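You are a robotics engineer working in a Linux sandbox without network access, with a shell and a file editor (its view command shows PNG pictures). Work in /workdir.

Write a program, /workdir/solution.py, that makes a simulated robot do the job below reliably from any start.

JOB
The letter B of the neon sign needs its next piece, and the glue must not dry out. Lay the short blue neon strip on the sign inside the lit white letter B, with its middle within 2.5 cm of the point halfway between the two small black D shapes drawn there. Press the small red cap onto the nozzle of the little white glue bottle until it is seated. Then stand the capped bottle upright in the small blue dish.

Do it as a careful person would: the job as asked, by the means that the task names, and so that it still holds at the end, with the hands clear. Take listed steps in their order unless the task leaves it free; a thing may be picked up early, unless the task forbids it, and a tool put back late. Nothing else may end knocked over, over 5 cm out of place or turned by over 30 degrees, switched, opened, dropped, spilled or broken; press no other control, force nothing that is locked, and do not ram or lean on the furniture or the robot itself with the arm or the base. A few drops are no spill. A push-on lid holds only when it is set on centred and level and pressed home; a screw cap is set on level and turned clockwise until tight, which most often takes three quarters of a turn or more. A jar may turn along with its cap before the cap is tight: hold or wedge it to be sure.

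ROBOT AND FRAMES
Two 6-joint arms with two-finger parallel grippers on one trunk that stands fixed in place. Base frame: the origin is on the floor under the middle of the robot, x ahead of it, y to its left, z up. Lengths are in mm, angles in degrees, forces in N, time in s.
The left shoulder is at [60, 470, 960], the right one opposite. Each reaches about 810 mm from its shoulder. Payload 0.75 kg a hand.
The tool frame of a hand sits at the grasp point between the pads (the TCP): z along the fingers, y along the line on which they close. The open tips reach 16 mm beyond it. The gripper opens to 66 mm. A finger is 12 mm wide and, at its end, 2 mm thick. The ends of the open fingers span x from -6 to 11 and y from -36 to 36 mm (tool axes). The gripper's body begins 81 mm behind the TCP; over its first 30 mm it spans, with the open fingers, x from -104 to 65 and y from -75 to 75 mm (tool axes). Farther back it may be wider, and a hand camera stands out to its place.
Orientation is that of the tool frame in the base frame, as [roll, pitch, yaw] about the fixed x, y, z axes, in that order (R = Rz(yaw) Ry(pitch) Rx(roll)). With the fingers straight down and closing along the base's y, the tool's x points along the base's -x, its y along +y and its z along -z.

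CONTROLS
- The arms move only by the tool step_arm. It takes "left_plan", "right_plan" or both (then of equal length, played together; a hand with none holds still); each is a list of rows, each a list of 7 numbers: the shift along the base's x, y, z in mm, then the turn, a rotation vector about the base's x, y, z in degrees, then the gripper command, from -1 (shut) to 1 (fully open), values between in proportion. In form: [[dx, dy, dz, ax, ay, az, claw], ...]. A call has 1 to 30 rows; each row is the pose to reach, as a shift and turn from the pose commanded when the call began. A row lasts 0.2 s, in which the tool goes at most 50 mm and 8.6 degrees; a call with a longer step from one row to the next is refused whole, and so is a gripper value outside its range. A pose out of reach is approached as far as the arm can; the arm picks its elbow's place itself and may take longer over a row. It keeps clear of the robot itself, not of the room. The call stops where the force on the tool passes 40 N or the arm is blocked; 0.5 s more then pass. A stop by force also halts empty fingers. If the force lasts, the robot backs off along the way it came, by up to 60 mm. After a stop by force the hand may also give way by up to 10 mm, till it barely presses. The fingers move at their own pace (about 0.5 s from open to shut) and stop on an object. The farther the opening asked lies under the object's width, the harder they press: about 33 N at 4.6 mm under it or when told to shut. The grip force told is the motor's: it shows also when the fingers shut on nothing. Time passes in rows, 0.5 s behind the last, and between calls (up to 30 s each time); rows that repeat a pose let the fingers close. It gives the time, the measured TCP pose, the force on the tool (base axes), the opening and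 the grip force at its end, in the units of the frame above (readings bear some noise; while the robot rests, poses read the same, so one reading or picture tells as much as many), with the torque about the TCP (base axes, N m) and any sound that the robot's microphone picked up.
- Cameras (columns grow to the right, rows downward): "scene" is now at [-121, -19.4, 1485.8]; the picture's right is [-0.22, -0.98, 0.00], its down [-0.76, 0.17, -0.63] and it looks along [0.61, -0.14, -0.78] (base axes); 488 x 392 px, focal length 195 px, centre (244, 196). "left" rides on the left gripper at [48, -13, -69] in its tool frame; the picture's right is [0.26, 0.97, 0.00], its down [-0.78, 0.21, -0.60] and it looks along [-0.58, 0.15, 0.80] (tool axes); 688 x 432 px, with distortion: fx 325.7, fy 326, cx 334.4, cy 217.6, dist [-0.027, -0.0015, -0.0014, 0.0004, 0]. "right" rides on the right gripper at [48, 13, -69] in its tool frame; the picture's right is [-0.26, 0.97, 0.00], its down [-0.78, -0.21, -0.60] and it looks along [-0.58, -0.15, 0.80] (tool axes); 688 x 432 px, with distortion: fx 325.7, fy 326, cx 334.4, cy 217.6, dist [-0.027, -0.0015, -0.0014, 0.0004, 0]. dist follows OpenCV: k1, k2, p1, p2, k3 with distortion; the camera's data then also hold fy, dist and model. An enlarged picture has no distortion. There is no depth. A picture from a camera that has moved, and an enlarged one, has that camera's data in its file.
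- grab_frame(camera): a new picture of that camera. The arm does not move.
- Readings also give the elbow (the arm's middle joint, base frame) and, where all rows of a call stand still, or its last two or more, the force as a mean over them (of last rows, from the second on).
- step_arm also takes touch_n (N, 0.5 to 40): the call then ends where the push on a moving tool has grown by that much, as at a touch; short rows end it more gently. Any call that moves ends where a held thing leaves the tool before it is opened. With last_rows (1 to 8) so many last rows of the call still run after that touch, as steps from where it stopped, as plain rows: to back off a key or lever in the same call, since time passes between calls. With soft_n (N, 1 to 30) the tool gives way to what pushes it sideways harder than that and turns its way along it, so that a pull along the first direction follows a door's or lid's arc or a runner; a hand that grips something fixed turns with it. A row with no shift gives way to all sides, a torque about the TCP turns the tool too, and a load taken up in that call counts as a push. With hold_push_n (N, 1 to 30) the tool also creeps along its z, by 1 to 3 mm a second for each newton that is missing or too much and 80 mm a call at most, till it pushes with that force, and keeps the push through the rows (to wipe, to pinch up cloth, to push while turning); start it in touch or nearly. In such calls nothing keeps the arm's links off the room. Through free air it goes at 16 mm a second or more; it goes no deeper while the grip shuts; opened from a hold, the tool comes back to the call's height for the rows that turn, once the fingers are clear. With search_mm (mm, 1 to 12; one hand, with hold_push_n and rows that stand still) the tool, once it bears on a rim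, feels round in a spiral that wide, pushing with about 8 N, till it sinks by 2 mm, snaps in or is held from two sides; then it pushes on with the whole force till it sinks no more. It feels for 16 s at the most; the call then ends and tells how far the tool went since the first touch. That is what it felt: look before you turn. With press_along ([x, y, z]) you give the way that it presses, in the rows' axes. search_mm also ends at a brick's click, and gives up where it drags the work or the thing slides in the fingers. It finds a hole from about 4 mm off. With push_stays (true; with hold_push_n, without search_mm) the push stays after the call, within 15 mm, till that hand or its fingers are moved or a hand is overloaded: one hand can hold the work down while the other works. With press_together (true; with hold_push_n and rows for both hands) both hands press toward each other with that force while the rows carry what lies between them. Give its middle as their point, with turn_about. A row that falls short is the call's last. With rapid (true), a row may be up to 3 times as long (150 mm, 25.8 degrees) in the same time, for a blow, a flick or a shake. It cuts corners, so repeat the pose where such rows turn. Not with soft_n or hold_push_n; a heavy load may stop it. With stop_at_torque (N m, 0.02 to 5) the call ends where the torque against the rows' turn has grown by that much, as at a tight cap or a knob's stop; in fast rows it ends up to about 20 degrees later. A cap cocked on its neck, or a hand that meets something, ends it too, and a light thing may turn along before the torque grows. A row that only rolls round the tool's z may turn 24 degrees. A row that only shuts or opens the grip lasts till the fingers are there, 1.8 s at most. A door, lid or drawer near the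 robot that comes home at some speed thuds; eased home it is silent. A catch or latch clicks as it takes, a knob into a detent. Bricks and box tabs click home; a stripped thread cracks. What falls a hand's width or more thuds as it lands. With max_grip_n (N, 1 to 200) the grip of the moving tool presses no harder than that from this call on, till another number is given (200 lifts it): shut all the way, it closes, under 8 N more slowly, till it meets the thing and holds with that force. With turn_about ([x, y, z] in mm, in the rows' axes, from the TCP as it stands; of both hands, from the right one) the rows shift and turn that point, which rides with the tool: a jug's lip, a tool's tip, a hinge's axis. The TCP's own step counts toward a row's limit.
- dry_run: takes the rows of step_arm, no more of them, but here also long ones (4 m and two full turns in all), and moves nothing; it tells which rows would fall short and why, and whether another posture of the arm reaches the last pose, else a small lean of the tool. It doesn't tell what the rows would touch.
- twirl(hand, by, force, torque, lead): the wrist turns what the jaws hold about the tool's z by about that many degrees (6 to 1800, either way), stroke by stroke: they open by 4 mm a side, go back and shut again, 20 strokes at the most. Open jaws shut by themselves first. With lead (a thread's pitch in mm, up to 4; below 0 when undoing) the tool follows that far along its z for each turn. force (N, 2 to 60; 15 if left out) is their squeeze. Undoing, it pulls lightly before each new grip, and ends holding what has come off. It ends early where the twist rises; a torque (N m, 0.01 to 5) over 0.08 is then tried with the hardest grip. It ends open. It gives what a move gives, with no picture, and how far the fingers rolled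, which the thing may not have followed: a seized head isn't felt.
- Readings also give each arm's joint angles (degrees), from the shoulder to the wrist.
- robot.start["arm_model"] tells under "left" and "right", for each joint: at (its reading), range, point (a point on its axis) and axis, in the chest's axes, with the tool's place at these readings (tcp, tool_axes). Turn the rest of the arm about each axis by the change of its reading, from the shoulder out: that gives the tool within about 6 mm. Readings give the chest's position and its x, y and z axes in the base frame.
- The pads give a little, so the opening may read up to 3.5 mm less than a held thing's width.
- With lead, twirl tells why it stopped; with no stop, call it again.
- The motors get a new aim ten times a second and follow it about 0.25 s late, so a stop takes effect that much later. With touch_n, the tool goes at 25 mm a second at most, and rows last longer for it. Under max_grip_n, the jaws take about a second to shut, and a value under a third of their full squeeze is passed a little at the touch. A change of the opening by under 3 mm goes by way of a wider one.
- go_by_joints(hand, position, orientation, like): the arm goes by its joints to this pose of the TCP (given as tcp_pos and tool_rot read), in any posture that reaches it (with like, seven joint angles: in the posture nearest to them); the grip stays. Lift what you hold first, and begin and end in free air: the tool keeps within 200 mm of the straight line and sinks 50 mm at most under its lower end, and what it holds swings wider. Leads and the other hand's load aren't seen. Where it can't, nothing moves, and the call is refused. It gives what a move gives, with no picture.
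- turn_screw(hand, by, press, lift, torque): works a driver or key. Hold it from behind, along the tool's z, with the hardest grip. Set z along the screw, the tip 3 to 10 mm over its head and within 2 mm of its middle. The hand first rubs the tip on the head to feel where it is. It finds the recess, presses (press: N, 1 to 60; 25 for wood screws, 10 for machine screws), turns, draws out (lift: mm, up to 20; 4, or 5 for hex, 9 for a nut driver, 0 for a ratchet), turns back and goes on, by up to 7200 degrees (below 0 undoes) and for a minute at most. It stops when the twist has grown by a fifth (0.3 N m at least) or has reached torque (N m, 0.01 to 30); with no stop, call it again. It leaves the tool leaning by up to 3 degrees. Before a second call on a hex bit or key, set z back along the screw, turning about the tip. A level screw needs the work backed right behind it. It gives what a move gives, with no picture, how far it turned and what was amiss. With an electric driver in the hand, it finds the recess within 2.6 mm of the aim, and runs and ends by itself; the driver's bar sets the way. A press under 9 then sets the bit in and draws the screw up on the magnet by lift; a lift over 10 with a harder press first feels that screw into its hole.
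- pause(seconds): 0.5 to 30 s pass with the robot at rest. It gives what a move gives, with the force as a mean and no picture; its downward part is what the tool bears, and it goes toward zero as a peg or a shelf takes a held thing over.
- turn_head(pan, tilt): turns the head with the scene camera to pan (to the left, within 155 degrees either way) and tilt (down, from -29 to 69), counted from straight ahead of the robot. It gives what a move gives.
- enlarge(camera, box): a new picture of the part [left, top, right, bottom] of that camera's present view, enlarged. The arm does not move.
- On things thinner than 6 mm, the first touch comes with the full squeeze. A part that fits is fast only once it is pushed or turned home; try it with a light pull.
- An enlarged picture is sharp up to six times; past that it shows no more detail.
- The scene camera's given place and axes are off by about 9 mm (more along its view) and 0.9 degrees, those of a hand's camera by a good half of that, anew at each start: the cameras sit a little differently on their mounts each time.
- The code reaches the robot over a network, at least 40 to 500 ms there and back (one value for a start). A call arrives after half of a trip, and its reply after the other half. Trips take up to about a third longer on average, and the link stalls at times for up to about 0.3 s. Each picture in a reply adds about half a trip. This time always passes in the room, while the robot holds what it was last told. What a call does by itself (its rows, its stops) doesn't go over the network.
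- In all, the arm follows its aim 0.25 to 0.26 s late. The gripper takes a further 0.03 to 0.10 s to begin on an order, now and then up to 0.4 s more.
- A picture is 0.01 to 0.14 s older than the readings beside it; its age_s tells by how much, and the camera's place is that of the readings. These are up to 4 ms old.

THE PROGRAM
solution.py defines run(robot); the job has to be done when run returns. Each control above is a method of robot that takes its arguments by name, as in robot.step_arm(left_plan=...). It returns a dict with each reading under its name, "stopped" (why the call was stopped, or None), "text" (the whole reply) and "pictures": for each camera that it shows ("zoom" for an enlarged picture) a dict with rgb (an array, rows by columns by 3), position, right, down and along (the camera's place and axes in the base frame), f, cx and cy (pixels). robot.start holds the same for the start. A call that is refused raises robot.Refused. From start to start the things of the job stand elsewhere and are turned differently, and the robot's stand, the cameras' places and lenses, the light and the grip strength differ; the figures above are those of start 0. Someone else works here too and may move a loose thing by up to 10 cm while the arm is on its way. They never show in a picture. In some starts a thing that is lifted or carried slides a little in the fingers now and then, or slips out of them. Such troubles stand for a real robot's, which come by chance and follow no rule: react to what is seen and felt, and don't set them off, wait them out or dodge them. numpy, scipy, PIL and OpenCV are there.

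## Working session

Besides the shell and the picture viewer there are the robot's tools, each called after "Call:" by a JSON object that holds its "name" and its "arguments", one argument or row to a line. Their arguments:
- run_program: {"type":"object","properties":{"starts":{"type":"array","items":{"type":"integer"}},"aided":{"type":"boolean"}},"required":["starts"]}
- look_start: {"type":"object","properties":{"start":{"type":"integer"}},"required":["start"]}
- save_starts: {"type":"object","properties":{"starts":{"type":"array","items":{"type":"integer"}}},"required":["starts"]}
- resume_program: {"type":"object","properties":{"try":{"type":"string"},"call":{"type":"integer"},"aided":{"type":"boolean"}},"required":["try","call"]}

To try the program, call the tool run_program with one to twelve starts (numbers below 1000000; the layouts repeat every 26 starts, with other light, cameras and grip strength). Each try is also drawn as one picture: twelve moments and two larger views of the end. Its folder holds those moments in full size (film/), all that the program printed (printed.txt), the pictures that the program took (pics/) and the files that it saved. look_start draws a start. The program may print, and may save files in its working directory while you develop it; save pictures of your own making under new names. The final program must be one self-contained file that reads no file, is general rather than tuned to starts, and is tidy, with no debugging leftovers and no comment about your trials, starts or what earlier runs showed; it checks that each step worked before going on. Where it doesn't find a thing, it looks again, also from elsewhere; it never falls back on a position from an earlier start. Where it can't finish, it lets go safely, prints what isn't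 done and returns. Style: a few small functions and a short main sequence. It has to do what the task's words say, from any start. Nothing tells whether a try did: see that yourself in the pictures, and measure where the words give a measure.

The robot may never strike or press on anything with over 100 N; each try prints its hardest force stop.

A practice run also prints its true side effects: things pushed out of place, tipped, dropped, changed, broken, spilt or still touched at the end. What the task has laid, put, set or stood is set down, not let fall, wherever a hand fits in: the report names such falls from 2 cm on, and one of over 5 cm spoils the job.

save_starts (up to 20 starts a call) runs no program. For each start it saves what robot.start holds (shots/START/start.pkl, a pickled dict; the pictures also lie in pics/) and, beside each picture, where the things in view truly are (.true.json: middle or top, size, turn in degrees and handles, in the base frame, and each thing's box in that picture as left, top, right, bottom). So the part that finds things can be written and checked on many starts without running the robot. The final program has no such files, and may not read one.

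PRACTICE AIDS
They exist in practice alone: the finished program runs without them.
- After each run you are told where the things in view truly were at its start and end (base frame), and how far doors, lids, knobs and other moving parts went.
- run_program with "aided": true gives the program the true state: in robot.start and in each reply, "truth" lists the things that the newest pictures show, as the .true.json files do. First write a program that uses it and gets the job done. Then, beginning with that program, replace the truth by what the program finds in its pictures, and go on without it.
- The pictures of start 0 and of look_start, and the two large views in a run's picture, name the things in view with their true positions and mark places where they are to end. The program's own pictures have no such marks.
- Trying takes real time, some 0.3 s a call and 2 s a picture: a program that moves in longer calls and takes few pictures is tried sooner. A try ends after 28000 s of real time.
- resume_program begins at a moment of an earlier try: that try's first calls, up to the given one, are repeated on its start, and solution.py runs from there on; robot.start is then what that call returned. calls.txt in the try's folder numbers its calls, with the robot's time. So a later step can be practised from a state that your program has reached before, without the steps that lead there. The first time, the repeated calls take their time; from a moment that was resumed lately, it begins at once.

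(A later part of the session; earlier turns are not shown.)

```bash
cd /workdir && cat src/a_geom.py src/b_arm.py
```

```text
"""Lay the neon strip in the letter B, cap the glue bottle and stand it in the dish.

Poses are 4x4 matrices in the base frame; lengths are in mm.
"""
import copy
import itertools
from collections import namedtuple
from dataclasses import dataclass

import cv2
import numpy as np
from scipy.optimize import least_squares, minimize
from scipy.spatial.transform import Rotation

UP = np.array([0.0, 0.0, 1.0])
BENCH = 850.0                               # its height, roughly; things are measured where they are
OPEN = 66.0                                 # the widest opening of the fingers
PLAY = 10.0                                 # between a finger and a thing that it is about to take
JOINTS = [0, 1, 3, 4, 5, 6]                 # the readings that belong to real joints


class Trouble(Exception):
    """A step that cannot be finished."""


class Setback(Trouble):
    """Something went wrong, but the step can be begun again."""


# ---------------------------------------------------------------- geometry

def unit(v):
    return v / np.linalg.norm(v, axis=-1, keepdims=True)


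def turn(vector):
    """Rotation matrix of a rotation vector in degrees."""
    return cv2.Rodrigues(np.radians(np.asarray(vector, float)))[0]


def turn_of(matrix):
    return Rotation.from_matrix(matrix).as_rotvec(degrees=True)


def pose_of(position, rotation):
    pose = np.eye(4)
    pose[:3, :3], pose[:3, 3] = rotation, position
    return pose


def shifted(pose, by):
    return pose_of(pose[:3, 3] + by, pose[:3, :3])


def carried(pose, points):
    return points @ pose[:3, :3].T + pose[:3, 3]


def gap(start, end):
    """Shift and turn that lead from one pose to another."""
    return np.r_[end[:3, 3] - start[:3, 3], turn_of(end[:3, :3] @ start[:3, :3].T)]


def advanced(pose, step):
    return pose_of(pose[:3, 3] + step[:3], turn(step[3:]) @ pose[:3, :3])


def bearing(direction):
    return np.degrees(np.arctan2(direction[1], direction[0]))


def spun(angle):
    return pose_of([0, 0, 0], turn(angle * UP))


def leaning(heading, pitch=0.0, roll=0.0):
    """Tool axes with the fingers down, leaning toward the heading and to its left."""
    return turn([0, 0, heading]) @ turn([0, -pitch, 0]) @ turn([roll, 0, 0]) @ np.diag([-1.0, 1.0, -1.0])


class Chain:
    """Kinematics of one arm; joint angles are in degrees."""

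    def __init__(self, start, side):
        model = start["arm_model"][side]
        chest = pose_of(start["chest position"], np.transpose(start["chest axes"]))
        self.zero = np.array(model["at"])[JOINTS]
        self.limits = np.array(model["range"])[JOINTS].T
        self.axes = unit(np.array(model["axis"])[JOINTS]) @ chest[:3, :3].T
        self.points = carried(chest, np.array(model["point"])[JOINTS])
        axes = Rotation.from_matrix(np.transpose(model["tool_axes"])).as_matrix()
        self.tool = chest @ pose_of(model["tcp"], axes)
        self.shoulder = self.points[1]
        self.hand_length = np.linalg.norm(self.tool[:3, 3] - self.points[4])
        self.length = np.linalg.norm(np.diff(self.points[[1, 2, 4]], axis=0), axis=1).sum()

    def forward(self, angles, jacobian=False):
        link, axes, points = np.eye(4), [], []
        for axis, point, angle in zip(self.axes, self.points, angles - self.zero):
            axes.append(link[:3, :3] @ axis)
            points.append(carried(link, point))
            rotation = turn(axis * angle)
            link = link @ pose_of(point - rotation @ point, rotation)
        pose = link @ self.tool
        if not jacobian:
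            return pose
        return pose, np.c_[np.radians(np.cross(axes, pose[:3, 3] - points)), axes].T

    def inverse(self, pose, near):
        angles = np.array(near, float)
        for _ in range(25):
            reached, jacobian = self.forward(angles, jacobian=True)
            step = np.linalg.solve(jacobian.T @ jacobian + 1e-4 * np.eye(6), jacobian.T @ gap(reached, pose))
            angles = np.clip(angles + step * min(1, 25 / (np.abs(step).max() + 1e-9)), *self.limits)
            if np.abs(step).max() < 0.01:
                break
        return angles

    def solve(self, pose):
        """Joint angles for a pose, well inside their ranges and with the wrist bent, or None."""
        waist = bearing(self.reach(pose)) * self.axes[0, 2]
        for roll in (0, 130, -130):
            angles = self.inverse(pose, [waist, 25, 75, 0, 60, roll])
            if (np.abs(gap(self.forward(angles), pose)).max() < 0.5 and angles[4] > 10 and abs(angles[3]) < 110
                    and np.all(np.abs(angles - self.limits) > 10)):
                return angles
        return None

    def reach(self, poses):
        """From the shoulder to the wrist."""
        return poses[..., :3, 3] - self.hand_length * poses[..., :3, 2] - self.shoulder

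    def drawn_in(self, pose):
        """The pose, brought nearer to the shoulder if the arm would be stretched."""
        reach = self.reach(pose)
        return shifted(pose, -max(0, np.linalg.norm(reach) + 25 - self.length) * unit(reach * [1, 1, 0]))


# ---------------------------------------------------------------- pictures

class View:
    """An undistorted picture, with the arm's joint angles when it was taken."""

    def __init__(self, picture, arm):
        self.arm, self.angles = arm, arm.read_angles()
        axes = Rotation.from_matrix(np.c_[picture["right"], picture["down"], picture["along"]])
        self.in_hand = np.linalg.inv(arm.forward(self.angles)) @ pose_of(picture["position"], axes.as_matrix())
        self.f = picture["f"]
        self.lens = np.array([[self.f, 0, picture["cx"]], [0, picture.get("fy", self.f), picture["cy"]], [0, 0, 1]])
        self.rgb = np.ascontiguousarray(picture["rgb"][..., :3])
        if "dist" in picture:
            self.rgb = cv2.undistort(self.rgb, self.lens, np.array(picture["dist"], float))
        self.maps = {}
        self.place()

    def place(self):
        """Set the camera's pose from the arm's present calibration."""
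        errors = self.arm.errors
        self.tool = self.arm.forward(self.angles + errors[:6])
        self.pose = self.tool @ pose_of(errors[6:9], turn(errors[9:])) @ self.in_hand

    def pixels(self, points):
        local = (points - self.pose[:3, 3]) @ self.pose[:3, :3] @ self.lens.T
        return local[..., :2] / np.maximum(local[..., 2:], 1.0)

    def local_rays(self, pixels):
        return unit(np.c_[pixels, np.ones(len(pixels))] @ np.linalg.inv(self.lens).T)


# ---------------------------------------------------------------- arms

class Arm(Chain):
    """One arm, moved in true poses: its joint errors and its joints' dead bands are made up for."""

    DEAD_BAND = np.array([0.17, 1.1, 0.55, 0.22, 0.33, 0.25])       # half widths
    STIFFNESS = np.array([43, 265, 227, 10.4, 37, 10.4])            # N m per radian

    def __init__(self, robot, side):
        super().__init__(robot.start, side)
        self.robot, self.side, self.reply = robot, side, robot.start
        self.sign = 1 if side == "left" else -1
        self.errors = np.zeros(12)          # joint offsets, then the camera mount's shift and turn
        self.tint = np.ones(3, np.float32)  # the camera's colour cast
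        self.wide = None                    # the last whole picture
        self.aim = self.read_angles()       # what the joints were last told
        self.lead = np.zeros(6)             # how far the aim runs ahead of the joints in free air
        self.band = np.zeros(6)             # where the joints stand in their dead bands
        self.opening = OPEN
        self.heard = ""
        self.load, self.held = None, None   # the thing in the fingers and its pose in the tool frame

    def reading(self, name):
        return self.reply[f"{self.side}_{name}"]

    def read_angles(self):
        axes = Rotation.from_euler("xyz", self.reading("tool_rot"), degrees=True).as_matrix()
        return self.inverse(pose_of(self.reading("tcp_pos"), axes), np.array(self.reading("joint angles"))[JOINTS])

    def angles(self):
        return self.read_angles() + self.errors[:6]

    def pose(self):
        return self.forward(self.angles())

    def joints_for(self, pose):
        angles = self.solve(pose)
        return self.inverse(pose, self.angles()) if angles is None else angles

    def play(self, aims, **options):
        """Send joint aims as rows, few at a time when there is a load to watch; tell whether all of them ran."""
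        rows, at_once = [self.aim], 30 if self.load is None else 4
        for aim in aims:
            step = gap(self.forward(rows[-1]), self.forward(aim))
            count = int(max(np.linalg.norm(step[:3]) / 40, np.linalg.norm(step[3:]) / 6.5)) + 1
            rows += list(np.linspace(rows[-1], aim, count + 1)[1:])
        for first in range(1, len(rows), at_once):
            base, batch, width = self.forward(self.aim), rows[first:first + at_once], self.reading("width")
            plan = [[*gap(base, self.forward(aim)).tolist(), 2 * self.opening / OPEN - 1] for aim in batch]
            self.reply = self.robot.step_arm(**{f"{self.side}_plan": plan}, **options)
            self.aim, self.heard = batch[-1], self.heard + str(self.reply.get("heard", ""))
            if self.reply["stopped"]:
                self.aim, self.lead, self.band = self.read_angles(), np.zeros(6), np.zeros(6)
            if self.load is not None:
                self.feel_load(width)
            if self.reply["stopped"]:
                return False
        return True

    def feel_load(self, width_before):
        """Raises Setback if the fingers have closed further."""
        thing, width = self.load, self.reading("width")
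        thing.pose = self.pose() @ self.held
        if width < 2:
            self.load, thing.pose, thing.lost = None, pose_of([*thing.middle()[:2], BENCH], np.eye(3)), True
            raise Setback(f"the {thing.name} slipped out of the fingers")
        if width < width_before - 3.5:
            raise Setback(f"the {thing.name} slid in the fingers")

    def follow(self, path, free=True):
        """Run through a list of true joint angles; `free` says that nothing will be touched."""
        last, aims = self.read_angles(), []
        for angles in np.array(path) - self.errors[:6]:
            band = np.clip(self.band + 4 * (angles - last), -self.DEAD_BAND, self.DEAD_BAND)
            self.lead, self.band, last = self.lead + band - self.band, band, angles
            aims.append(angles + self.lead)
        arrived = self.play(aims + aims[-1:])
        if free:
            self.lead = self.aim - self.read_angles()
        return arrived

    def swing(self, pose, pace=24.0):
        """Go by the joints, through free air."""
        goal = self.joints_for(pose)
        for _ in range(3):
            start = self.angles()
            step = gap(self.forward(start), pose)
            rows = int(max(np.linalg.norm(step[:3]) / pace, np.abs(goal - start).max() / 5)) + 2
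            if self.follow([start + (goal - start) * np.sin(phase) ** 2 for phase in np.linspace(0, np.pi / 2, rows + 1)[1:]]):
                return
        raise Trouble(f"the {self.side} arm is blocked")

    def glide(self, pose, pace=10.0, free=True):
        """Go in a straight line, by about `pace` mm a row."""
        angles, path = self.angles(), []
        start = self.forward(angles)
        step = gap(start, pose)
        rows = int(max(np.linalg.norm(step[:3]) / pace, np.linalg.norm(step[3:]) / 3.5)) + 1
        for share in np.linspace(0, 1, rows + 1)[1:]:
            angles = self.inverse(advanced(start, share * step), angles)
            path.append(angles)
        return self.follow(path, free)

    def come_down(self, pose, heights):
        """Come down over a pose by stages, each of which also corrects the place; tell whether the way was free."""
        for height in heights:
            for _ in range(3):
                self.glide(shifted(pose, height * UP), pace=2.5 + height / 8)
                left = gap(pose, self.pose())
                if np.linalg.norm(left[:2]) < 1.5 + height / 8:
                    break
            if left[2] > height + 12:
                return False
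        return True

    def sink(self, pose):
        """Sink until the tool is at the pose or rests on something; gives how far it is off the pose."""
        for depth in (2, 4, 7) if self.come_down(pose, (15, 6)) else ():
            self.glide(shifted(pose, -depth * UP), pace=2.5, free=False)
            if self.pose()[2, 3] < pose[2, 3] + 2:
                break
        self.ease()
        return gap(pose, self.pose())[:3]

    def push_down(self, pose, newtons):
        """Press down harder by so much, and correct the tool's place sideways."""
        tool, jacobian = self.forward(self.angles(), jacobian=True)
        give = np.degrees(np.degrees(jacobian[2]) / 1000 / self.STIFFNESS)
        aim = self.aim - newtons * give + 0.7 * np.linalg.solve(jacobian, gap(tool, pose) * [1, 1, 0, 1, 1, 1])
        return self.play([(self.aim + aim) / 2, aim, aim])

    def ease(self):
        """Stop pressing: the joints' friction alone then holds the arm."""
        self.lead, self.band = self.lead - self.band / 2, self.band / 2
        aim = self.read_angles() + self.lead
        self.play([(self.aim + aim) / 2, aim])

    def grip(self, opening, **options):
        self.opening = opening
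        self.play([self.aim] * 3, **options)

    def release(self):
        """Open the fingers a little and draw them up."""
        thing, self.load = self.load, None
        if thing.stands():
            thing.pose = pose_of(thing.pose[:3, 3], turn(bearing(thing.pose[:3, 0]) * UP))
        self.grip(thing.width + 1.6 * PLAY)
        self.glide(shifted(self.pose(), min(25, thing.height) * UP), pace=5)

    def look(self, points=None):
        """A picture from the hand's camera, enlarged around some points if they are given."""
        if points is None:
            self.wide = View(self.robot.grab_frame(camera=self.side)["pictures"][self.side], self)
            return self.wide
        eye = copy.copy(self.wide)
        eye.angles = self.read_angles()
        eye.place()
        pixels, size = eye.pixels(points), np.array(eye.rgb.shape[1::-1])
        share = np.clip(1.3 * np.max(np.ptp(pixels, axis=0) / size) + 0.12, 0.2, 1)
        corner = np.clip((pixels.min(0) + pixels.max(0) - share * size) / 2, 0, (1 - share) * size)
        box = [int(edge) for edge in (*corner, *(corner + share * size))]
        return View(self.robot.enlarge(camera=self.side, box=box)["pictures"]["zoom"], self)
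```

```bash
cd /workdir && cat src/c_cal.py src/d_see.py
```

```text
# ---------------------------------------------------------------- calibration

# x, y toward the arm's own side, z, heading toward the other side, pitch, roll
SURVEY = [(250, 190, 1070, 10, 0, 0), (290, 60, 1060, -10, 5, 10), (330, 230, 1025, 55, 10, 0),
          (400, 160, 1015, 70, 0, -12), (440, 190, 1030, 10, -5, 18), (490, 100, 1020, 30, 25, 0),
          (410, 40, 1020, 0, 18, 22), (330, 70, 1010, -30, 12, 15), (370, -10, 1040, 50, 25, 0),
          (280, 100, 1040, 80, 0, -12)]
ERROR_SPREAD = np.array([0.6, 0.5, 0.5, 2.5, 2, 2, 4, 4, 4, 0.35, 0.35, 0.35])


def rest_pose(arm):
    return pose_of([235, arm.sign * 310, 1090], leaning(-arm.sign * 20))


def survey_poses(arm, variant):
    aside = 18 * np.sin(2 * variant)
    return [pose_of([x, arm.sign * (y + aside), z + abs(aside)], leaning(aside - arm.sign * heading, pitch, -arm.sign * roll))
            for x, y, z, heading, pitch, roll in SURVEY]


def features(views):
    """Rays and descriptors of the image features of one camera, its fingers left out."""
    greys = [cv2.cvtColor(view.rgb, cv2.COLOR_RGB2GRAY) for view in views]
    brightest = np.percentile(greys, 85, axis=0)
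    free = cv2.erode(np.uint8(brightest > 0.35 * np.percentile(brightest, 90)), np.ones((11, 11)))
    for view, grey in zip(views, greys):
        keys, codes = cv2.SIFT_create(1200, contrastThreshold=0.012).detectAndCompute(grey, free)
        yield view.local_rays([key.pt for key in keys]), np.sqrt(codes / codes.sum(1, keepdims=True))


def matched_rays(first, second):
    likeness = first[1] @ second[1].T
    rows, best = np.arange(len(likeness)), likeness.argmax(1)
    mutual, top = likeness.argmax(0)[best] == rows, likeness[rows, best]
    likeness[rows, best] = 0
    keep = mutual & (1 - top < 0.64 * (1 - likeness.max(1)))
    a, b = first[0][keep], second[0][best[keep]]
    if len(a) >= 15:
        _, agree = cv2.findEssentialMat(a[:, :2] / a[:, 2:], b[:, :2] / b[:, 2:], np.eye(3),
                                        cv2.USAC_MAGSAC, 0.999, 0.0037)
        if agree is not None and agree.sum() >= 12:
            return a[agree.ravel() > 0], b[agree.ravel() > 0]
    return a[:0], b[:0]


def calibrate(arms, views):
    """Fit joint offsets and camera mounts so that rays to the same feature meet, the lowest ones on the bench."""
    views = [[view for view in views if view.arm is arm] for arm in arms]
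    found = [feature for own in views for feature in features(own)]
    views = sum(views, [])
    pairs = list(itertools.combinations(range(len(views)), 2))
    matches = [matched_rays(found[i], found[j]) for i, j in pairs]
    first, second = np.repeat(pairs, [len(a) for a, _ in matches], axis=0).T
    rays_a, rays_b = map(np.vstack, zip(*matches))

    def misses(scaled):
        """By how many pixels the rays miss each other, and the heights at which they pass."""
        for arm, errors in zip(arms, scaled.reshape(-1, 12)):
            arm.errors = errors * ERROR_SPREAD
        for view in views:
            view.place()
        poses = np.array([view.pose for view in views])
        a = np.einsum("nij,nj->ni", poses[first, :3, :3], rays_a)
        b = np.einsum("nij,nj->ni", poses[second, :3, :3], rays_b)
        base, normal = poses[first, :3, 3] - poses[second, :3, 3], np.cross(a, b)
        across_a, across_b = np.cross(base, a), np.cross(base, b)
        return (views[0].f * (across_a * b).sum(1) / np.sqrt((across_a ** 2 + across_b ** 2).sum(1)),
                poses[first, 2, 3] - a[:, 2] * (across_b * normal).sum(1) / (normal ** 2).sum(1))

    def cost(scaled, width):
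        miss, heights = misses(scaled)
        bench = np.percentile(heights, range(10, 31)).mean()
        return np.r_[np.sign(miss) * width * np.sqrt(np.log1p((miss / width) ** 2)), scaled * max(width, 1), 1.5 * (bench - BENCH)]

    scaled = np.zeros(12 * len(arms))
    for width in (20, 5, 1.5, 0.6):
        scaled = least_squares(cost, scaled, args=(width,), max_nfev=12).x
    if np.sum(np.abs(misses(scaled)[0]) < 1) < 300:
        raise Setback("the hand cameras could not be calibrated")


# ---------------------------------------------------------------- finding things

AREA = np.array([[240.0, -400.0], [760.0, 480.0]])      # the part of the bench that is searched
CELL = 1.5
ON_BENCH = np.eye(6)[[0, 1, 2, 5]]                      # the ways in which a resting thing may be off

# A colour is the dimmest level at which it can be told, then half planes (a, b, c) in which
# a log(R/G) + b log(B/G) + c > 0.
RED = (20, (10, 0, -2.8), (6, 12, -0.95))
TAN = (45, (20, -20, -2.6), (-20, -20, 1.2))
LAVENDER = (55, (40, 40, -1.8), (0, -20, 4.5), (30, 0, 1.8), (-30, 0, 3.6))
PALE_BLUE = (55, (-12, 12, -2.6), (-20, 0, -1.4))
DEEP_BLUE = (20, (-10, 10, -3.2), (-20, 0, -2.0))


def tint_of(views):
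    """The colour cast of a camera, from the grey parts of its pictures."""
    pixels = np.vstack([view.rgb[::4, ::4].reshape(-1, 3) for view in views]).astype(np.float32)
    level = pixels.mean(1)
    grey = (level > 70) & (pixels.max(1) < 240) & (np.ptp(pixels, axis=1) < 0.3 * level)
    return np.median(pixels[grey] / level[grey, None], axis=0)


def evidence(view, colours):
    """Per pixel, from -1 to 1, whether it has one of the colours; black ones (the fingers) tell nothing."""
    if colours not in view.maps:
        rgb = cv2.GaussianBlur(view.rgb / view.arm.tint, (0, 0), min(1.6, view.f / 450))
        logs, level, scores = np.log(rgb + 8), rgb.max(2), []
        reddish, bluish = logs[..., 0] - logs[..., 1], logs[..., 2] - logs[..., 1]
        for dimmest, *planes in colours:
            score = np.clip(np.min([a * reddish + b * bluish + c for a, b, c in planes], axis=0), -1, 1)
            scores.append(score * np.clip(np.where(score > 0, (level - dimmest) / 15, (level - 50) / 30), 0, 1))
        view.maps[colours] = np.max(scores, axis=0)
    return view.maps[colours]


def from_above(views, pictures, height):
    """One-channel pictures laid on a level plane over the bench, zero where they do not show it."""
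    x, y = np.meshgrid(*(np.arange(low, high, CELL) for low, high in AREA.T))
    plane = np.dstack([x, y, np.full_like(x, BENCH + height)])
    return np.array([cv2.remap(picture, view.pixels(plane).astype(np.float32), None, cv2.INTER_LINEAR)
                     for view, picture in zip(views, pictures)])


def patches(mask, lengths, widths):
    """Poses on the bench, x along their length, of the patches of a top view that have the given size."""
    for outline in cv2.findContours(np.uint8(mask), cv2.RETR_LIST, cv2.CHAIN_APPROX_NONE)[0]:
        middle, sides, angle = cv2.minAreaRect(outline)
        width, length = np.sort(sides) * CELL + CELL
        if (cv2.contourArea(outline, oriented=True) <= 0
                and lengths[0] <= length <= lengths[1] and widths[0] <= width <= widths[1]):
            yield pose_of([*(AREA[0] + CELL * np.array(middle)), BENCH], turn([0, 0, angle + 90 * (sides[0] < sides[1])]))


def outline_of(view, points):
    return cv2.convexHull(np.clip(view.pixels(points), -2000, 3000).astype(np.float32))


def cover(view, points, colours):
    """Sum of the evidence inside the outline of some points, and its area, in which unseen parts count little."""
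    outline = outline_of(view, points)
    left, top, width, height = cv2.boundingRect(outline)
    corner = np.maximum([left, top], 0)
    window = evidence(view, colours)[corner[1]:max(top + height + 1, 0), corner[0]:max(left + width + 1, 0)]
    area = cv2.contourArea(outline) / 4 + 1
    if not window.size:
        return 0.0, area
    inside = cv2.fillConvexPoly(np.zeros(window.shape, np.uint8), np.int32(16 * (outline - corner)), 1, shift=4)
    seen = cv2.countNonZero(inside)
    return (cv2.mean(window, inside)[0] - 0.1) * seen, area + 0.75 * seen


def lathe(*rings):
    angles = np.linspace(0, 2 * np.pi, 20, endpoint=False)
    return np.array([[radius * np.cos(angle), radius * np.sin(angle), z] for radius, z in rings for angle in angles])


def on_its_side(middle, radius, tilt):
    """The two ways in which a round thing lies along x; `middle` is a height on its axis."""
    rotations = [turn([0, 0, yaw]) @ turn([0, tilt, 0]) for yaw in (0, 180)]
    return [pose_of(radius * UP - middle * rotation[:, 2], rotation) for rotation in rotations]


@dataclass(eq=False)
class Thing:
    """A rigid thing; its origin is the middle of its base."""

    name: str
    parts: list                 # the points and the colours of each convex part
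    radius: float
    height: float
    levels: tuple               # the heights at which a top view is searched for its first part,
    lengths: tuple              # and the size of its patch there
    widths: tuple
    least: float                # the likeness that counts as a find
    rests: tuple = (np.eye(4),)
    width: float = 0.0          # between the fingers
    squeeze: float = 0.0        # N
    grasps: object = None       # gives the ways to hold it
    pose: np.ndarray = None     # where it was last seen or felt
    lost: bool = True           # whether it has to be searched for
    views: tuple = ()           # the close views that its pose comes from
    doubted: np.ndarray = None  # where it was thought to be when a look last failed to confirm that

    def shape(self):
        return np.vstack([points for points, _ in self.parts])

    def points(self):
        return carried(self.pose, self.shape())

    def middle(self):
        return carried(self.pose, UP * self.height / 2)

    def stands(self):
        return self.pose[2, 2] > 0.8

    def post(self):
        """An upright cylinder around it: x, y, radius and top."""
        radius, height = (self.radius, self.height) if self.stands() else (self.height / 2 + 5, 2 * self.radius)
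        return [*self.middle()[:2], radius, self.middle()[2] + height / 2]

    def covers(self, views, pose):
        return np.array([[cover(view, carried(pose, points), colours) for points, colours in self.parts]
                         for view in views])

    def likeness(self, views, pose):
        """From -1 to 1 for each view: how well its worst part stands out there from what lies around it."""
        contrasts = []
        for points, colours in self.parts:
            wider = points + 3 * unit((points - points.mean(0)) / np.ptp(points, axis=0) ** 2)
            inner, outer = (np.array([cover(view, carried(pose, shape), colours) for view in views]).T
                            for shape in (points, wider))
            inside, around = inner[0] / inner[1], (outer[0] - inner[0]) / (outer[1] - inner[1] + 1)
            contrasts.append(np.minimum(inside, (inside - around) / 2 + 0.2))
        return np.min(contrasts, axis=0)

    def fit(self, views, pose, freedoms=ON_BENCH, within=0.1, doubt=1e-5):
        """The pose near the given one at which the thing's outlines best cover its colours."""
        areas = self.covers(views, pose)[..., 1]

        def cost(steps):
            return -np.mean(self.covers(views, advanced(pose, steps @ freedoms))[..., 0] / areas) + doubt * steps @ steps

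        steps = np.zeros(len(freedoms))
        for size in (5, 1.5) if within < 0.5 else (5,):
            simplex = steps + size * np.eye(len(steps) + 1, len(steps), -1)
            steps = minimize(cost, steps, method="Nelder-Mead",
                             options=dict(initial_simplex=simplex, xatol=within, fatol=1, maxfev=250)).x
        return advanced(pose, steps @ freedoms)

    def guesses(self, views):
        """Patches of the thing's colour and size on which the views agree, each with the views that show it."""
        size = int(0.7 * self.widths[0] / CELL) | 1
        disc = cv2.getStructuringElement(cv2.MORPH_ELLIPSE, (size, size))
        found = []
        for level in self.levels:
            seen = from_above(views, [evidence(view, self.parts[0][1][:1]) for view in views], level)
            for agreement in (0.1, 0.45, 0.75):
                mask = np.uint8(seen.sum(0) > agreement * np.abs(seen).sum(0) + 0.5)
                for patch in patches(cv2.morphologyEx(mask, cv2.MORPH_OPEN, disc), self.lengths, self.widths):
                    if all(np.linalg.norm(patch[:3, 3] - other) > 8 for other in found):
                        found.append(patch[:3, 3])
                        column, row = np.maximum(np.int32((patch[:2, 3] - AREA[0]) / CELL) - 6, 0)
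                        shown = np.abs(seen[:, row:row + 13, column:column + 13]).mean((1, 2)) > 0.4
                        near = sorted(itertools.compress(views, shown), key=lambda view: np.linalg.norm(gap(view.pose, patch)[:3]))
                        yield shifted(patch, (level - self.levels[0]) * UP), near[:6]

    def find(self, views):
        """Look for the thing all over the bench, rather near its last place; tell whether it was found."""
        best, last = 0.0, self.pose
        for patch, near in self.guesses(views):
            for rest in self.rests if len(near) > 1 else ():
                pose = self.fit(near, patch @ rest, within=0.7)
                score = np.percentile(self.likeness(near, pose), 60) - 0.02 * abs(pose[2, 3] - BENCH - rest[2, 3])
                if last is None:
                    score -= 0.3 * (pose[2, 2] < 0.8)
                else:
                    score -= 0.002 * max(0, np.linalg.norm(pose[:2, 3] - last[:2, 3]) - 130)
                DEBUG(self.name, patch[:2, 3], pose[:3, 3], pose[2, 2], score, len(near))
                if score > max(best, self.least):
                    best, self.pose, self.lost = score, pose, False
        return best > 0


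def find_letter(views):
    """The pose halfway between the two D shapes, x along their row, or None."""
    greys = [view.rgb.mean(2, dtype=np.float32) for view in views]
    seen = np.ma.masked_less(from_above(views, greys, 4), 48)
    grey = np.ma.median(seen, axis=0).filled(0)
    ground = cv2.morphologyEx(grey, cv2.MORPH_CLOSE, np.ones((7, 7)))
    lit = from_above(views, [view.rgb.min(2).astype(np.float32) for view in views], 12)
    lit = np.ma.median(np.ma.masked_less(lit, 48), axis=0).filled(0) > 215
    rays = np.array([np.outer(np.arange(25, 115) / CELL, turn([0, 0, angle])[:2, 0]) for angle in range(0, 360, 10)])
    best, letter = 0.6, None
    for darkness in (0.85, 0.75, 0.65):
        for first, second in itertools.combinations(patches(grey < darkness * ground, (20, 38), (9, 22)), 2):
            row, middle = second[:3, 3] - first[:3, 3], (first[:3, 3] + second[:3, 3]) / 2
            if 28 < np.linalg.norm(row) < 52 and min(abs(unit(row) @ shape[:3, 0]) for shape in (first, second)) > 0.85:
                around = np.float32((middle[:2] - AREA[0]) / CELL + rays)
                enclosed = cv2.remap(np.uint8(lit), around, None, cv2.INTER_NEAREST).max(1).mean()
                DEBUG('D', darkness, middle, np.linalg.norm(row), enclosed)
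                if enclosed > best:
                    best, letter = enclosed, pose_of(middle + 4 * UP, turn(UP * bearing(row)))
    return letter
```

```bash
cd /workdir && cat src/e_plan.py src/f_shop.py
```

```text
# ---------------------------------------------------------------- planning

Move = namedtuple("Move", "cost arm twist grasp goal")


def hand_balls(arm, opening):
    """Balls (x, y, z, radius) in the tool frame: those of the fingers, and those of the rest of the hand."""
    fingers = [(2.5, side * (opening / 2 + out), z, radius) for side in (-1, 1)
               for out, z, radius in ((0, 11, 5), (2, -4, 8), (5, -22, 11), (8, -42, 14), (11, -64, 17))]
    camera = [(50, y - 13 * arm.sign, -82, 24) for y in (-10, 10)]
    rail = [(0, y, -96, 22) for y in (-56, -28, 0, 28, 56)]
    rest = [(-80, 0, -116, 28), (-40, 0, -116, 25), (0, 0, -135, 38), (0, 0, -195, 42)]
    return np.array(fingers), np.array(camera + rail + rest)


def all_balls(arm):
    """The hand's balls, and points of what it holds."""
    load = [] if arm.load is None else [np.insert(carried(arm.held, arm.load.shape()[::3]), 3, 2, axis=1)]
    return np.vstack([*hand_balls(arm, arm.opening), *load])


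def room_for(balls, poses, posts, floor):
    """For each tool pose, the least gap between the balls and the floor or any post."""
    centres = np.einsum("nij,bj->nbi", poses[:, :3, :3], balls[:, :3]) + poses[:, None, :3, 3]
    gaps = [centres[..., 2] - floor]
    for x, y, radius, top in posts:
        aside = np.linalg.norm(centres[..., :2] - [x, y], axis=-1) - radius
        gaps.append(np.hypot(np.maximum(aside, 0), np.maximum(centres[..., 2] - top, 0)))
    return (np.min(gaps, axis=0) - balls[:, 3]).min(1)


def strain(arm, poses, opening, posts):
    """How awkward each tool pose is; infinite where it is out of reach or the hand has no room."""
    fingers, body = hand_balls(arm, opening)
    finger_room, room = room_for(fingers, poses, posts, BENCH - 8), room_for(body, poses, posts, BENCH + 15)
    finger_room = np.where(finger_room < 0, -1, room_for(fingers, poses, posts, 0))
    reach = arm.reach(poses)
    slack, across = arm.length - np.linalg.norm(reach, axis=1), unit(np.cross(UP, reach))
    wants = ((slack, 65, 25), (slack, 35, 8), (room, 17, 6), (finger_room, 10, 4))
    cost = (sum((np.maximum(wanted - have, 0) / scale) ** 2 for have, wanted, scale in wants) + 3 * (1 + poses[:, 2, 2])
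            + 4 * np.sum(across * poses[:, :3, 2], 1) ** 2 + 2 * (1 - np.sum(across * poses[:, :3, 1], 1)))
    return np.where((slack > 12) & (room > 3) & (finger_room > 0), cost, np.inf)


def grasp_at(point, tool_point, pitch, heading=0):
    """The tool's pose in a thing's frame, with a point of the tool on a point of the thing."""
    return pose_of(point - leaning(heading, pitch) @ tool_point, leaning(heading, pitch))


def strip_grasps(strip):
    """Ways to hold the strip: the turn that the closing fingers give it, the grasp and a cost."""
    return [(twist, grasp_at(turn(heading * UP) @ [-back, 0, 0], [8.5, 0, 16], pitch, heading), (twist / 9) ** 2 + (back / 12) ** 2)
            for twist in range(-20, 21, 5) for heading in (0, 180) for pitch in range(0, 46, 3) for back in (3, 9, 15)]


def round_grasps(thing, grasp):
    """Ways to hold a round thing; `grasp` gives the grasp for a pitch against its axis."""
    if thing.stands():
        return [(twist, grasp(pitch), 0) for twist in range(0, 360, 10) for pitch in range(0, 46, 3)]
    return [(twist, grasp(sign * pitch), 0) for twist in (0, 180) for sign in (-1, 1) for pitch in range(42, 115, 4)]


def cap_grasps(cap):
    """The pads hold only on the cap's short, straight skirt, so the fingertips go right down to the bench."""
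    def skirt_depth(pitch):
        return (6.5 - 6 * np.sin(np.radians(pitch))) / np.cos(np.radians(pitch))

    if cap.stands():
        return round_grasps(cap, lambda pitch: grasp_at(6.5 * UP, [2.5, 0, 16 - skirt_depth(pitch)], pitch))
    return round_grasps(cap, lambda pitch: grasp_at(4 * UP, [2.5, 0, 11], pitch))


def bottle_grasps(bottle):
    return round_grasps(bottle, lambda pitch: grasp_at(27 * UP, [2.5, 0, 6], pitch))


def any_way_round(pose):
    """Goals for a round thing, each with its cost."""
    return [(pose @ spun(yaw), 0) for yaw in range(0, 360, 10)]


def best_goal(arm, thing, grasp, goals, posts):
    """The cost and the pose of the goal at which a grasp is the least strain."""
    poses, costs = map(np.array, zip(*goals))
    costs = costs + strain(arm, poses @ grasp, thing.width + PLAY, posts)
    return costs.min(), poses[costs.argmin()]


def best_grasp(arms, thing, goals, pick_posts, place_posts, tries):
    """The move that brings a thing to one of its goals with the least strain, or None."""
    grasps, moves = [(spun(twist), grasp, cost) for twist, grasp, cost in thing.grasps(thing)], []
    picks = np.array([thing.pose @ twist @ grasp for twist, grasp, _ in grasps])
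    for arm in arms:
        costs = strain(arm, picks, thing.width + 2 * PLAY, pick_posts) + [cost for _, _, cost in grasps]
        for i in np.argsort(costs)[:min(tries, np.isfinite(costs).sum())]:
            cost, goal = best_goal(arm, thing, grasps[i][1], goals, place_posts)
            moves.append(Move(costs[i] + cost, arm, *grasps[i][:2], goal))
    for move in sorted(moves, key=lambda move: move.cost):
        ends = (thing.pose @ move.twist @ move.grasp, move.goal @ move.grasp)
        if np.isfinite(move.cost) and all(move.arm.solve(end) is not None for end in ends):
            DEBUG('move' if tries > 50 else 'D', thing.name, move.arm.side, 'cost', move.cost, 'pitch', *[np.degrees(np.arccos(-p[2, 2])) for p in ends], 'slack', *[move.arm.length - np.linalg.norm(move.arm.reach(p)) for p in ends], *[move.arm.solve(p).round() for p in ends])
            return move
    return None


def viewpoint(arm, point, side, distance, posts):
    """A tool pose from which the camera sees a point past the fingers and what they hold."""
    heading = bearing(point - arm.shoulder)
    aim, swing = ([-12, 0, 0], 15) if arm.load is None else ([5, side * 70, 0], 0)
    choices = [(leaning(heading + side * swing, pitch, side * swing), distance + more, more / 20 + abs(pitch - 25) / 8)
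               for pitch in range(10, 51, 5) for more in (0, 20, 40, 70, 110)]
    poses = np.array([pose_of(point - axes @ (aim + away * UP), axes) for axes, away, _ in choices])
    cramped = room_for(all_balls(arm), poses, posts, BENCH + 15) < 25
    costs = strain(arm, poses, OPEN, posts) + [cost for _, _, cost in choices] + 50 * cramped
    return poses[costs.argmin()] if np.isfinite(costs.min()) else arm.drawn_in(shifted(poses[-6], 30 * UP))


# ---------------------------------------------------------------- the things of the job

SEATED = 50.5                                           # height of the seated cap's rim on the bottle
CAP_SHAPE = lathe((8.6, 0), (8.6, 8), (5.5, 32.6))
BODY_SHAPE = lathe((15.5, 0), (15.5, 39), (13, 44.5))
NOZZLE_SHAPE = lathe((6.0, 55.7), (1.1, 80))


def bottle_parts(top, colour):
    """The body, which the top may hide in part, and the top."""
    return [(BODY_SHAPE, (LAVENDER, colour)), (top, (colour,))]


def known_things():
    section = [(-3.1, 6.5), (-3.1, 9), (-1.6, 11), (1.6, 11), (3.1, 9), (3.1, 6.5)]
    bow = [[[x, y - 3.3 * (x / 37) ** 2, z] for y, z in section] for x in (-37, -12, 12, 37)]
    tray = np.vstack([[x, y, 0] + lathe((7, 0), (10, 13.5)) for x in (-35, 35) for y in (-25, 25)])
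    return [Thing("neon strip", [(np.vstack(bow[i:i + 2]), (PALE_BLUE,)) for i in range(3)], radius=40, height=11,
                  levels=(13, 9, 17, 4, 22), lengths=(45, 100), widths=(3, 20), least=0.2, width=6, squeeze=15, grasps=strip_grasps,
                  rests=[shifted(spun(yaw), 4 * UP) for yaw in (0, 180)]),
            Thing("cap", [(CAP_SHAPE, (RED,))], radius=10, height=33, levels=(8, 14), lengths=(12, 55), widths=(10, 35),
                  least=0.38, width=19, squeeze=22, grasps=cap_grasps, rests=[np.eye(4), *on_its_side(16, 7.5, 98)]),
            Thing("glue bottle", bottle_parts(NOZZLE_SHAPE, TAN), radius=16, height=83, levels=(18,),
                  lengths=(20, 90), widths=(18, 60), least=0.15, width=31, squeeze=18, grasps=bottle_grasps,
                  rests=[np.eye(4), *on_its_side(25, 15.5, 90)]),
            Thing("dish", [(tray, (DEEP_BLUE,))], radius=52, height=14, levels=(10,), lengths=(60, 125), widths=(40, 100), least=0.3),
            Thing("tape roll", [(lathe((41, 0), (41, 20)), (TAN,))], radius=42, height=46, levels=(5,), lengths=(60, 150),
                  widths=(50, 110), least=0.03)]


# ---------------------------------------------------------------- handling

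class Shop:
    """The two arms and what is known of the things on the bench.

    `goals` is always a function that gives the poses at which a thing may end, each with a cost;
    they may depend on a `target` thing.
    """

    def __init__(self, robot):
        self.arms = [Arm(robot, side) for side in ("left", "right")]
        self.things = known_things()
        self.strip, self.cap, self.bottle, self.dish, _ = self.things
        self.letter = None
        self.seat = None            # where the cap's rim has to come on the bottle
        self.spots = []             # places where the bench is bare
        self.surveys = 0
        self.busy = None            # the arm that is over the bench
        self.origin = None          # where its load was taken from

    def posts(self, *apart):
        apart += tuple(arm.load for arm in self.arms)
        return [thing.post() for thing in self.things if not thing.lost and thing not in apart]

    def travel(self, arm, goal):
        """Go to a pose in free air, over whatever is in the way."""
        if self.busy is not arm:
            self.park()
        self.busy, start = arm, arm.pose()
        lowest = np.clip(max(start[2, 3], goal[2, 3]), BENCH + 40, BENCH + 115)
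        for level in np.arange(lowest, BENCH + 250, 15):
            first, last = (arm.drawn_in(shifted(end, max(0, level - end[2, 3]) * UP)) for end in (start, goal))
            path = [arm.forward(angles) for angles in np.linspace(arm.joints_for(first), arm.joints_for(last), 20)]
            if room_for(all_balls(arm), np.array(path), self.posts(), BENCH + 15).min() > 12:
                break
        if first[2, 3] > start[2, 3] + 8 and not any(arm.glide(first) for _ in range(3)):
            raise Setback(f"the {arm.side} hand cannot rise")
        arm.swing(last, pace=24 if arm.load is None else 10)
        if last[2, 3] > goal[2, 3] + 3:
            arm.glide(arm.drawn_in(goal))

    def park(self):
        if self.busy is not None:
            self.travel(self.busy, rest_pose(self.busy))
            self.busy = None

    def arm_for(self, thing):
        """The arm that is best placed to look at a thing."""
        return min(self.arms, key=lambda arm: np.linalg.norm(arm.shoulder - thing.middle())
                   - 60 * (arm is self.busy) - 300 * (arm.load is not None))

    def survey(self):
        """Pictures of the whole bench from both hands, from other places each time."""
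        views = []
        for arm in self.arms:
            for pose in survey_poses(arm, self.surveys):
                self.travel(arm, pose)
                views.append(arm.look())
        self.surveys += 1
        return views

    def look_near(self, thing):
        """Pictures of the bench around a thing's last place."""
        arm, middle, views = self.arm_for(thing), thing.middle(), []
        for nearer, side in ((0, -1), (0, 1), (90, 1), (90, -1)):
            point = middle - nearer * unit((middle - arm.shoulder) * [1, 1, 0])
            self.travel(arm, viewpoint(arm, point, side, 170, self.posts()))
            views.append(arm.look())
        return views

    def search(self, thing):
        """Find a thing that is lost: around its last place, then all over the bench."""
        views = []
        for wide in (thing.pose is None, True, True):
            if not thing.lost:
                return
            views += self.survey() if wide else self.look_near(thing)
            if thing.find(views):
                self.measure(thing, self.arm_for(thing))
        if thing.lost:
            raise Trouble(f"the {thing.name} cannot be found")

    def measure(self, thing, arm):
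        """Look closely at a thing from two sides; it is lost if it is not there."""
        views = []
        for side in (-1, 1):
            self.travel(arm, viewpoint(arm, thing.middle(), side, 65 + max(thing.radius, thing.height / 2), self.posts()))
            views.append(arm.look(thing.points()))
        pose = thing.fit(views, thing.pose)
        DEBUG('measure', thing.name, arm.side, pose[:3, 3], 'shift', gap(thing.pose, pose), thing.likeness(views, pose), TRUE(thing, pose))
        thing.lost = thing.likeness(views, pose).mean() < max(thing.least, 0.25)
        if not thing.lost:
            thing.pose, thing.views = pose, views

    def locate(self, thing, arm):
        """Measure a thing, or search for it and begin the step again if it has gone elsewhere."""
        self.measure(thing, arm)
        if thing.lost:
            self.search(thing)
            raise Setback(f"the {thing.name} does not stay where it was seen")

    def verify(self, test, *things):
        """Whether a test holds, first for where the things are taken to be, then after a close look."""
        if any(thing.lost for thing in things) or not test():
            return False
        for thing in things:
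            self.locate(thing, self.arm_for(thing))
        return test()

    def confirm(self, thing, arm):
        """A last look from where the hand is; tell whether the thing is still in place."""
        view = arm.look(thing.points())
        for points, _ in arm.load.parts if arm.load else ():        # what the load hides tells nothing
            cv2.fillConvexPoly(view.rgb, np.int32(outline_of(view, carried(arm.load.pose, points))), 0)
        pose = thing.fit([*thing.views, view], thing.pose)
        here, elsewhere = (thing.covers([view], each)[..., 0].sum() for each in (pose, thing.fit([view], pose, ON_BENCH[:2])))
        DEBUG('confirm', thing.name, 'shift', gap(thing.pose, pose)[:3], thing.likeness([view], pose)[0], here / elsewhere, TRUE(thing, pose))
        if (thing.likeness([view], pose)[0] < thing.least / 2 or here < 0.72 * elsewhere
                or np.linalg.norm(gap(thing.pose, pose)[:3]) > 5):
            # If it has been measured at the same place since the last doubt, this view misleads.
            before, thing.doubted = thing.doubted, thing.middle()
            return before is not None and np.linalg.norm(thing.middle() - before) < 3
        thing.pose = pose if thing is self.strip or not thing.stands() else pose_of(pose[:3, 3], thing.pose[:3, :3])
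        return True

    def plan(self, arms, thing, goals, target, tries=200):
        under = [each for each in [target] if each and np.linalg.norm((each.middle() - thing.middle())[:2]) < each.radius]
        return best_grasp(arms, thing, goals(), self.posts(thing, *under), self.posts(thing, target), tries)

    def places(self, thing, pose):
        """Where there is room for a thing that rests as in the pose: there or at a bare spot, turned any way."""
        middle = carried(pose, UP * thing.height / 2) * [1, 1, 0]
        centred = shifted(pose, (BENCH - pose[2, 3]) * UP * (pose[2, 2] > 0.8) - middle)
        reach = np.linalg.norm(carried(centred, thing.shape())[:, :2], axis=1).max() + 10
        spots = [spot for spot in self.spots
                 if all(np.linalg.norm(spot[:2] - post[:2]) > post[2] + reach for post in self.posts(thing))]
        return [(shifted(spun(yaw), spot) @ centred, np.linalg.norm(spot - middle) / 100)
                for spot in (middle, *spots) for yaw in range(0, 360, 30)]

    def stopovers(self, thing, goals, target):
        """Places from which a thing could be moved to its goals."""
        present, stopovers = thing.pose, []
        for place, cost in self.places(thing, present):
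            thing.pose = place
            move = self.plan(self.arms, thing, goals, target, tries=15)
            stopovers.append((place, cost + move.cost if move else np.inf))
        thing.pose = present
        return stopovers

    def fetch(self, thing, goals, target=None):
        """Pick a thing up for its goals, by way of a stopover if no one grasp will do."""
        for each in filter(None, (target, thing)):
            self.search(each)
        if not self.plan(self.arms, thing, goals, target):
            stopovers = self.stopovers(thing, goals, target)
            self.put_down(self.take(thing, lambda: stopovers, None), lambda: stopovers)
        return self.take(thing, goals, target)

    def take(self, thing, goals, target):
        move = self.plan(self.arms, thing, goals, target)
        if move:
            for each in filter(None, (target, thing)):
                self.locate(each, move.arm)
            move = self.plan([move.arm], thing, goals, target)
        if not move:
            raise Setback(f"there is no way to move the {thing.name}")
        arm, grasp = move.arm, move.grasp
        arm.opening = thing.width + 2 * PLAY
        self.travel(arm, shifted(thing.pose @ move.twist @ grasp, (20 + np.ptp(thing.points()[:, 2]) / 2) * UP))
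        if not self.confirm(thing, arm):
            raise Setback(f"the {thing.name} does not stay where it was seen")
        self.origin = thing.pose @ move.twist
        for _ in range(3):
            off = arm.sink(self.origin @ grasp)
            DEBUG('down', off)
            if off[2] > 8:
                raise Setback(f"the fingers are stopped above the {thing.name}")
            if np.linalg.norm(off[:2]) < 2.5 and off[2] < 3.5:
                break
        arm.grip(0, max_grip_n=thing.squeeze)
        DEBUG('gripped', gap(self.origin @ grasp, arm.pose()), arm.reading('width'), arm.reading('grip_force'))
        if not -3.5 < arm.reading("width") - thing.width < 7:
            arm.grip(thing.width + 2 * PLAY)
            raise Setback(f"the fingers missed the {thing.name}")
        arm.load, arm.held = thing, np.linalg.inv(arm.pose()) @ self.origin
        arm.held[1, 3] -= carried(arm.held, grasp[:3, 3])[1]        # the closing fingers centre it
        return arm

    def check_load(self, arm):
        """See how far the load has slid in the fingers; they hide too much of the strip for that."""
        thing = arm.load
        if thing is self.strip:
            return
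        depths = np.arange(0, 0.6 * thing.height, 12)
        view = arm.look(np.vstack([thing.points(), thing.points() - depths[-1] * UP]))
        slides = np.diag([1, 0.5, 1, 3, 2]) @ np.kron(np.eye(2), view.tool[:3, :3].T)[:5]
        poses = [thing.pose, *(thing.fit([view], shifted(thing.pose, -depth * UP), slides, doubt=1e-3) for depth in depths)]
        scores = [thing.likeness([view], pose)[0] - 0.003 * np.linalg.norm(gap(thing.pose, pose)) for pose in poses]
        DEBUG('in hand', thing.name, gap(thing.pose, poses[np.argmax(scores)]), np.array(scores), TRUE(thing, thing.pose), TRUE(thing, poses[np.argmax(scores)]))
        if max(scores) > thing.least / 2:
            thing.pose = poses[np.argmax(scores)]
            arm.held = np.linalg.inv(arm.pose()) @ thing.pose

    def bring_over(self, arm, goals, target, height):
        """Carry the load to some height over a goal; gives the tool pose that puts it on the goal."""
        def tool_pose():
            grasp = np.linalg.inv(arm.held)
            cost, goal = best_goal(arm, arm.load, grasp, goals(), self.posts(target))
            if not np.isfinite(cost) or target and not target.stands():
                raise Setback(f"the {arm.load.name} cannot be brought to its place")
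            return goal @ grasp

        for _ in range(3):
            self.travel(arm, shifted(tool_pose(), height * UP))
            if target is None or self.confirm(target, arm):
                self.check_load(arm)
                return tool_pose()
            self.measure(target, arm)
            self.search(target)
        raise Setback(f"the {target.name} does not stay where it was seen")

    def put_down(self, arm, goals, target=None):
        pose = shifted(self.bring_over(arm, goals, target, 30), -2 * UP)
        if arm.sink(pose)[2] > 12:
            raise Setback(f"the {arm.load.name} is stopped above its place")
        DEBUG('set', gap(pose, arm.pose()))
        arm.release()

    def put_back(self):
        """Set down what is held, where it came from or as near as there is room."""
        for arm in self.arms:
            if arm.load is not None:
                self.check_load(arm)
                grasp = np.linalg.inv(arm.held)
                pose = best_goal(arm, arm.load, grasp, self.places(arm.load, self.origin), self.posts())[1] @ grasp
                self.travel(arm, shifted(pose, 30 * UP))
                arm.sink(pose)
                arm.release()
```

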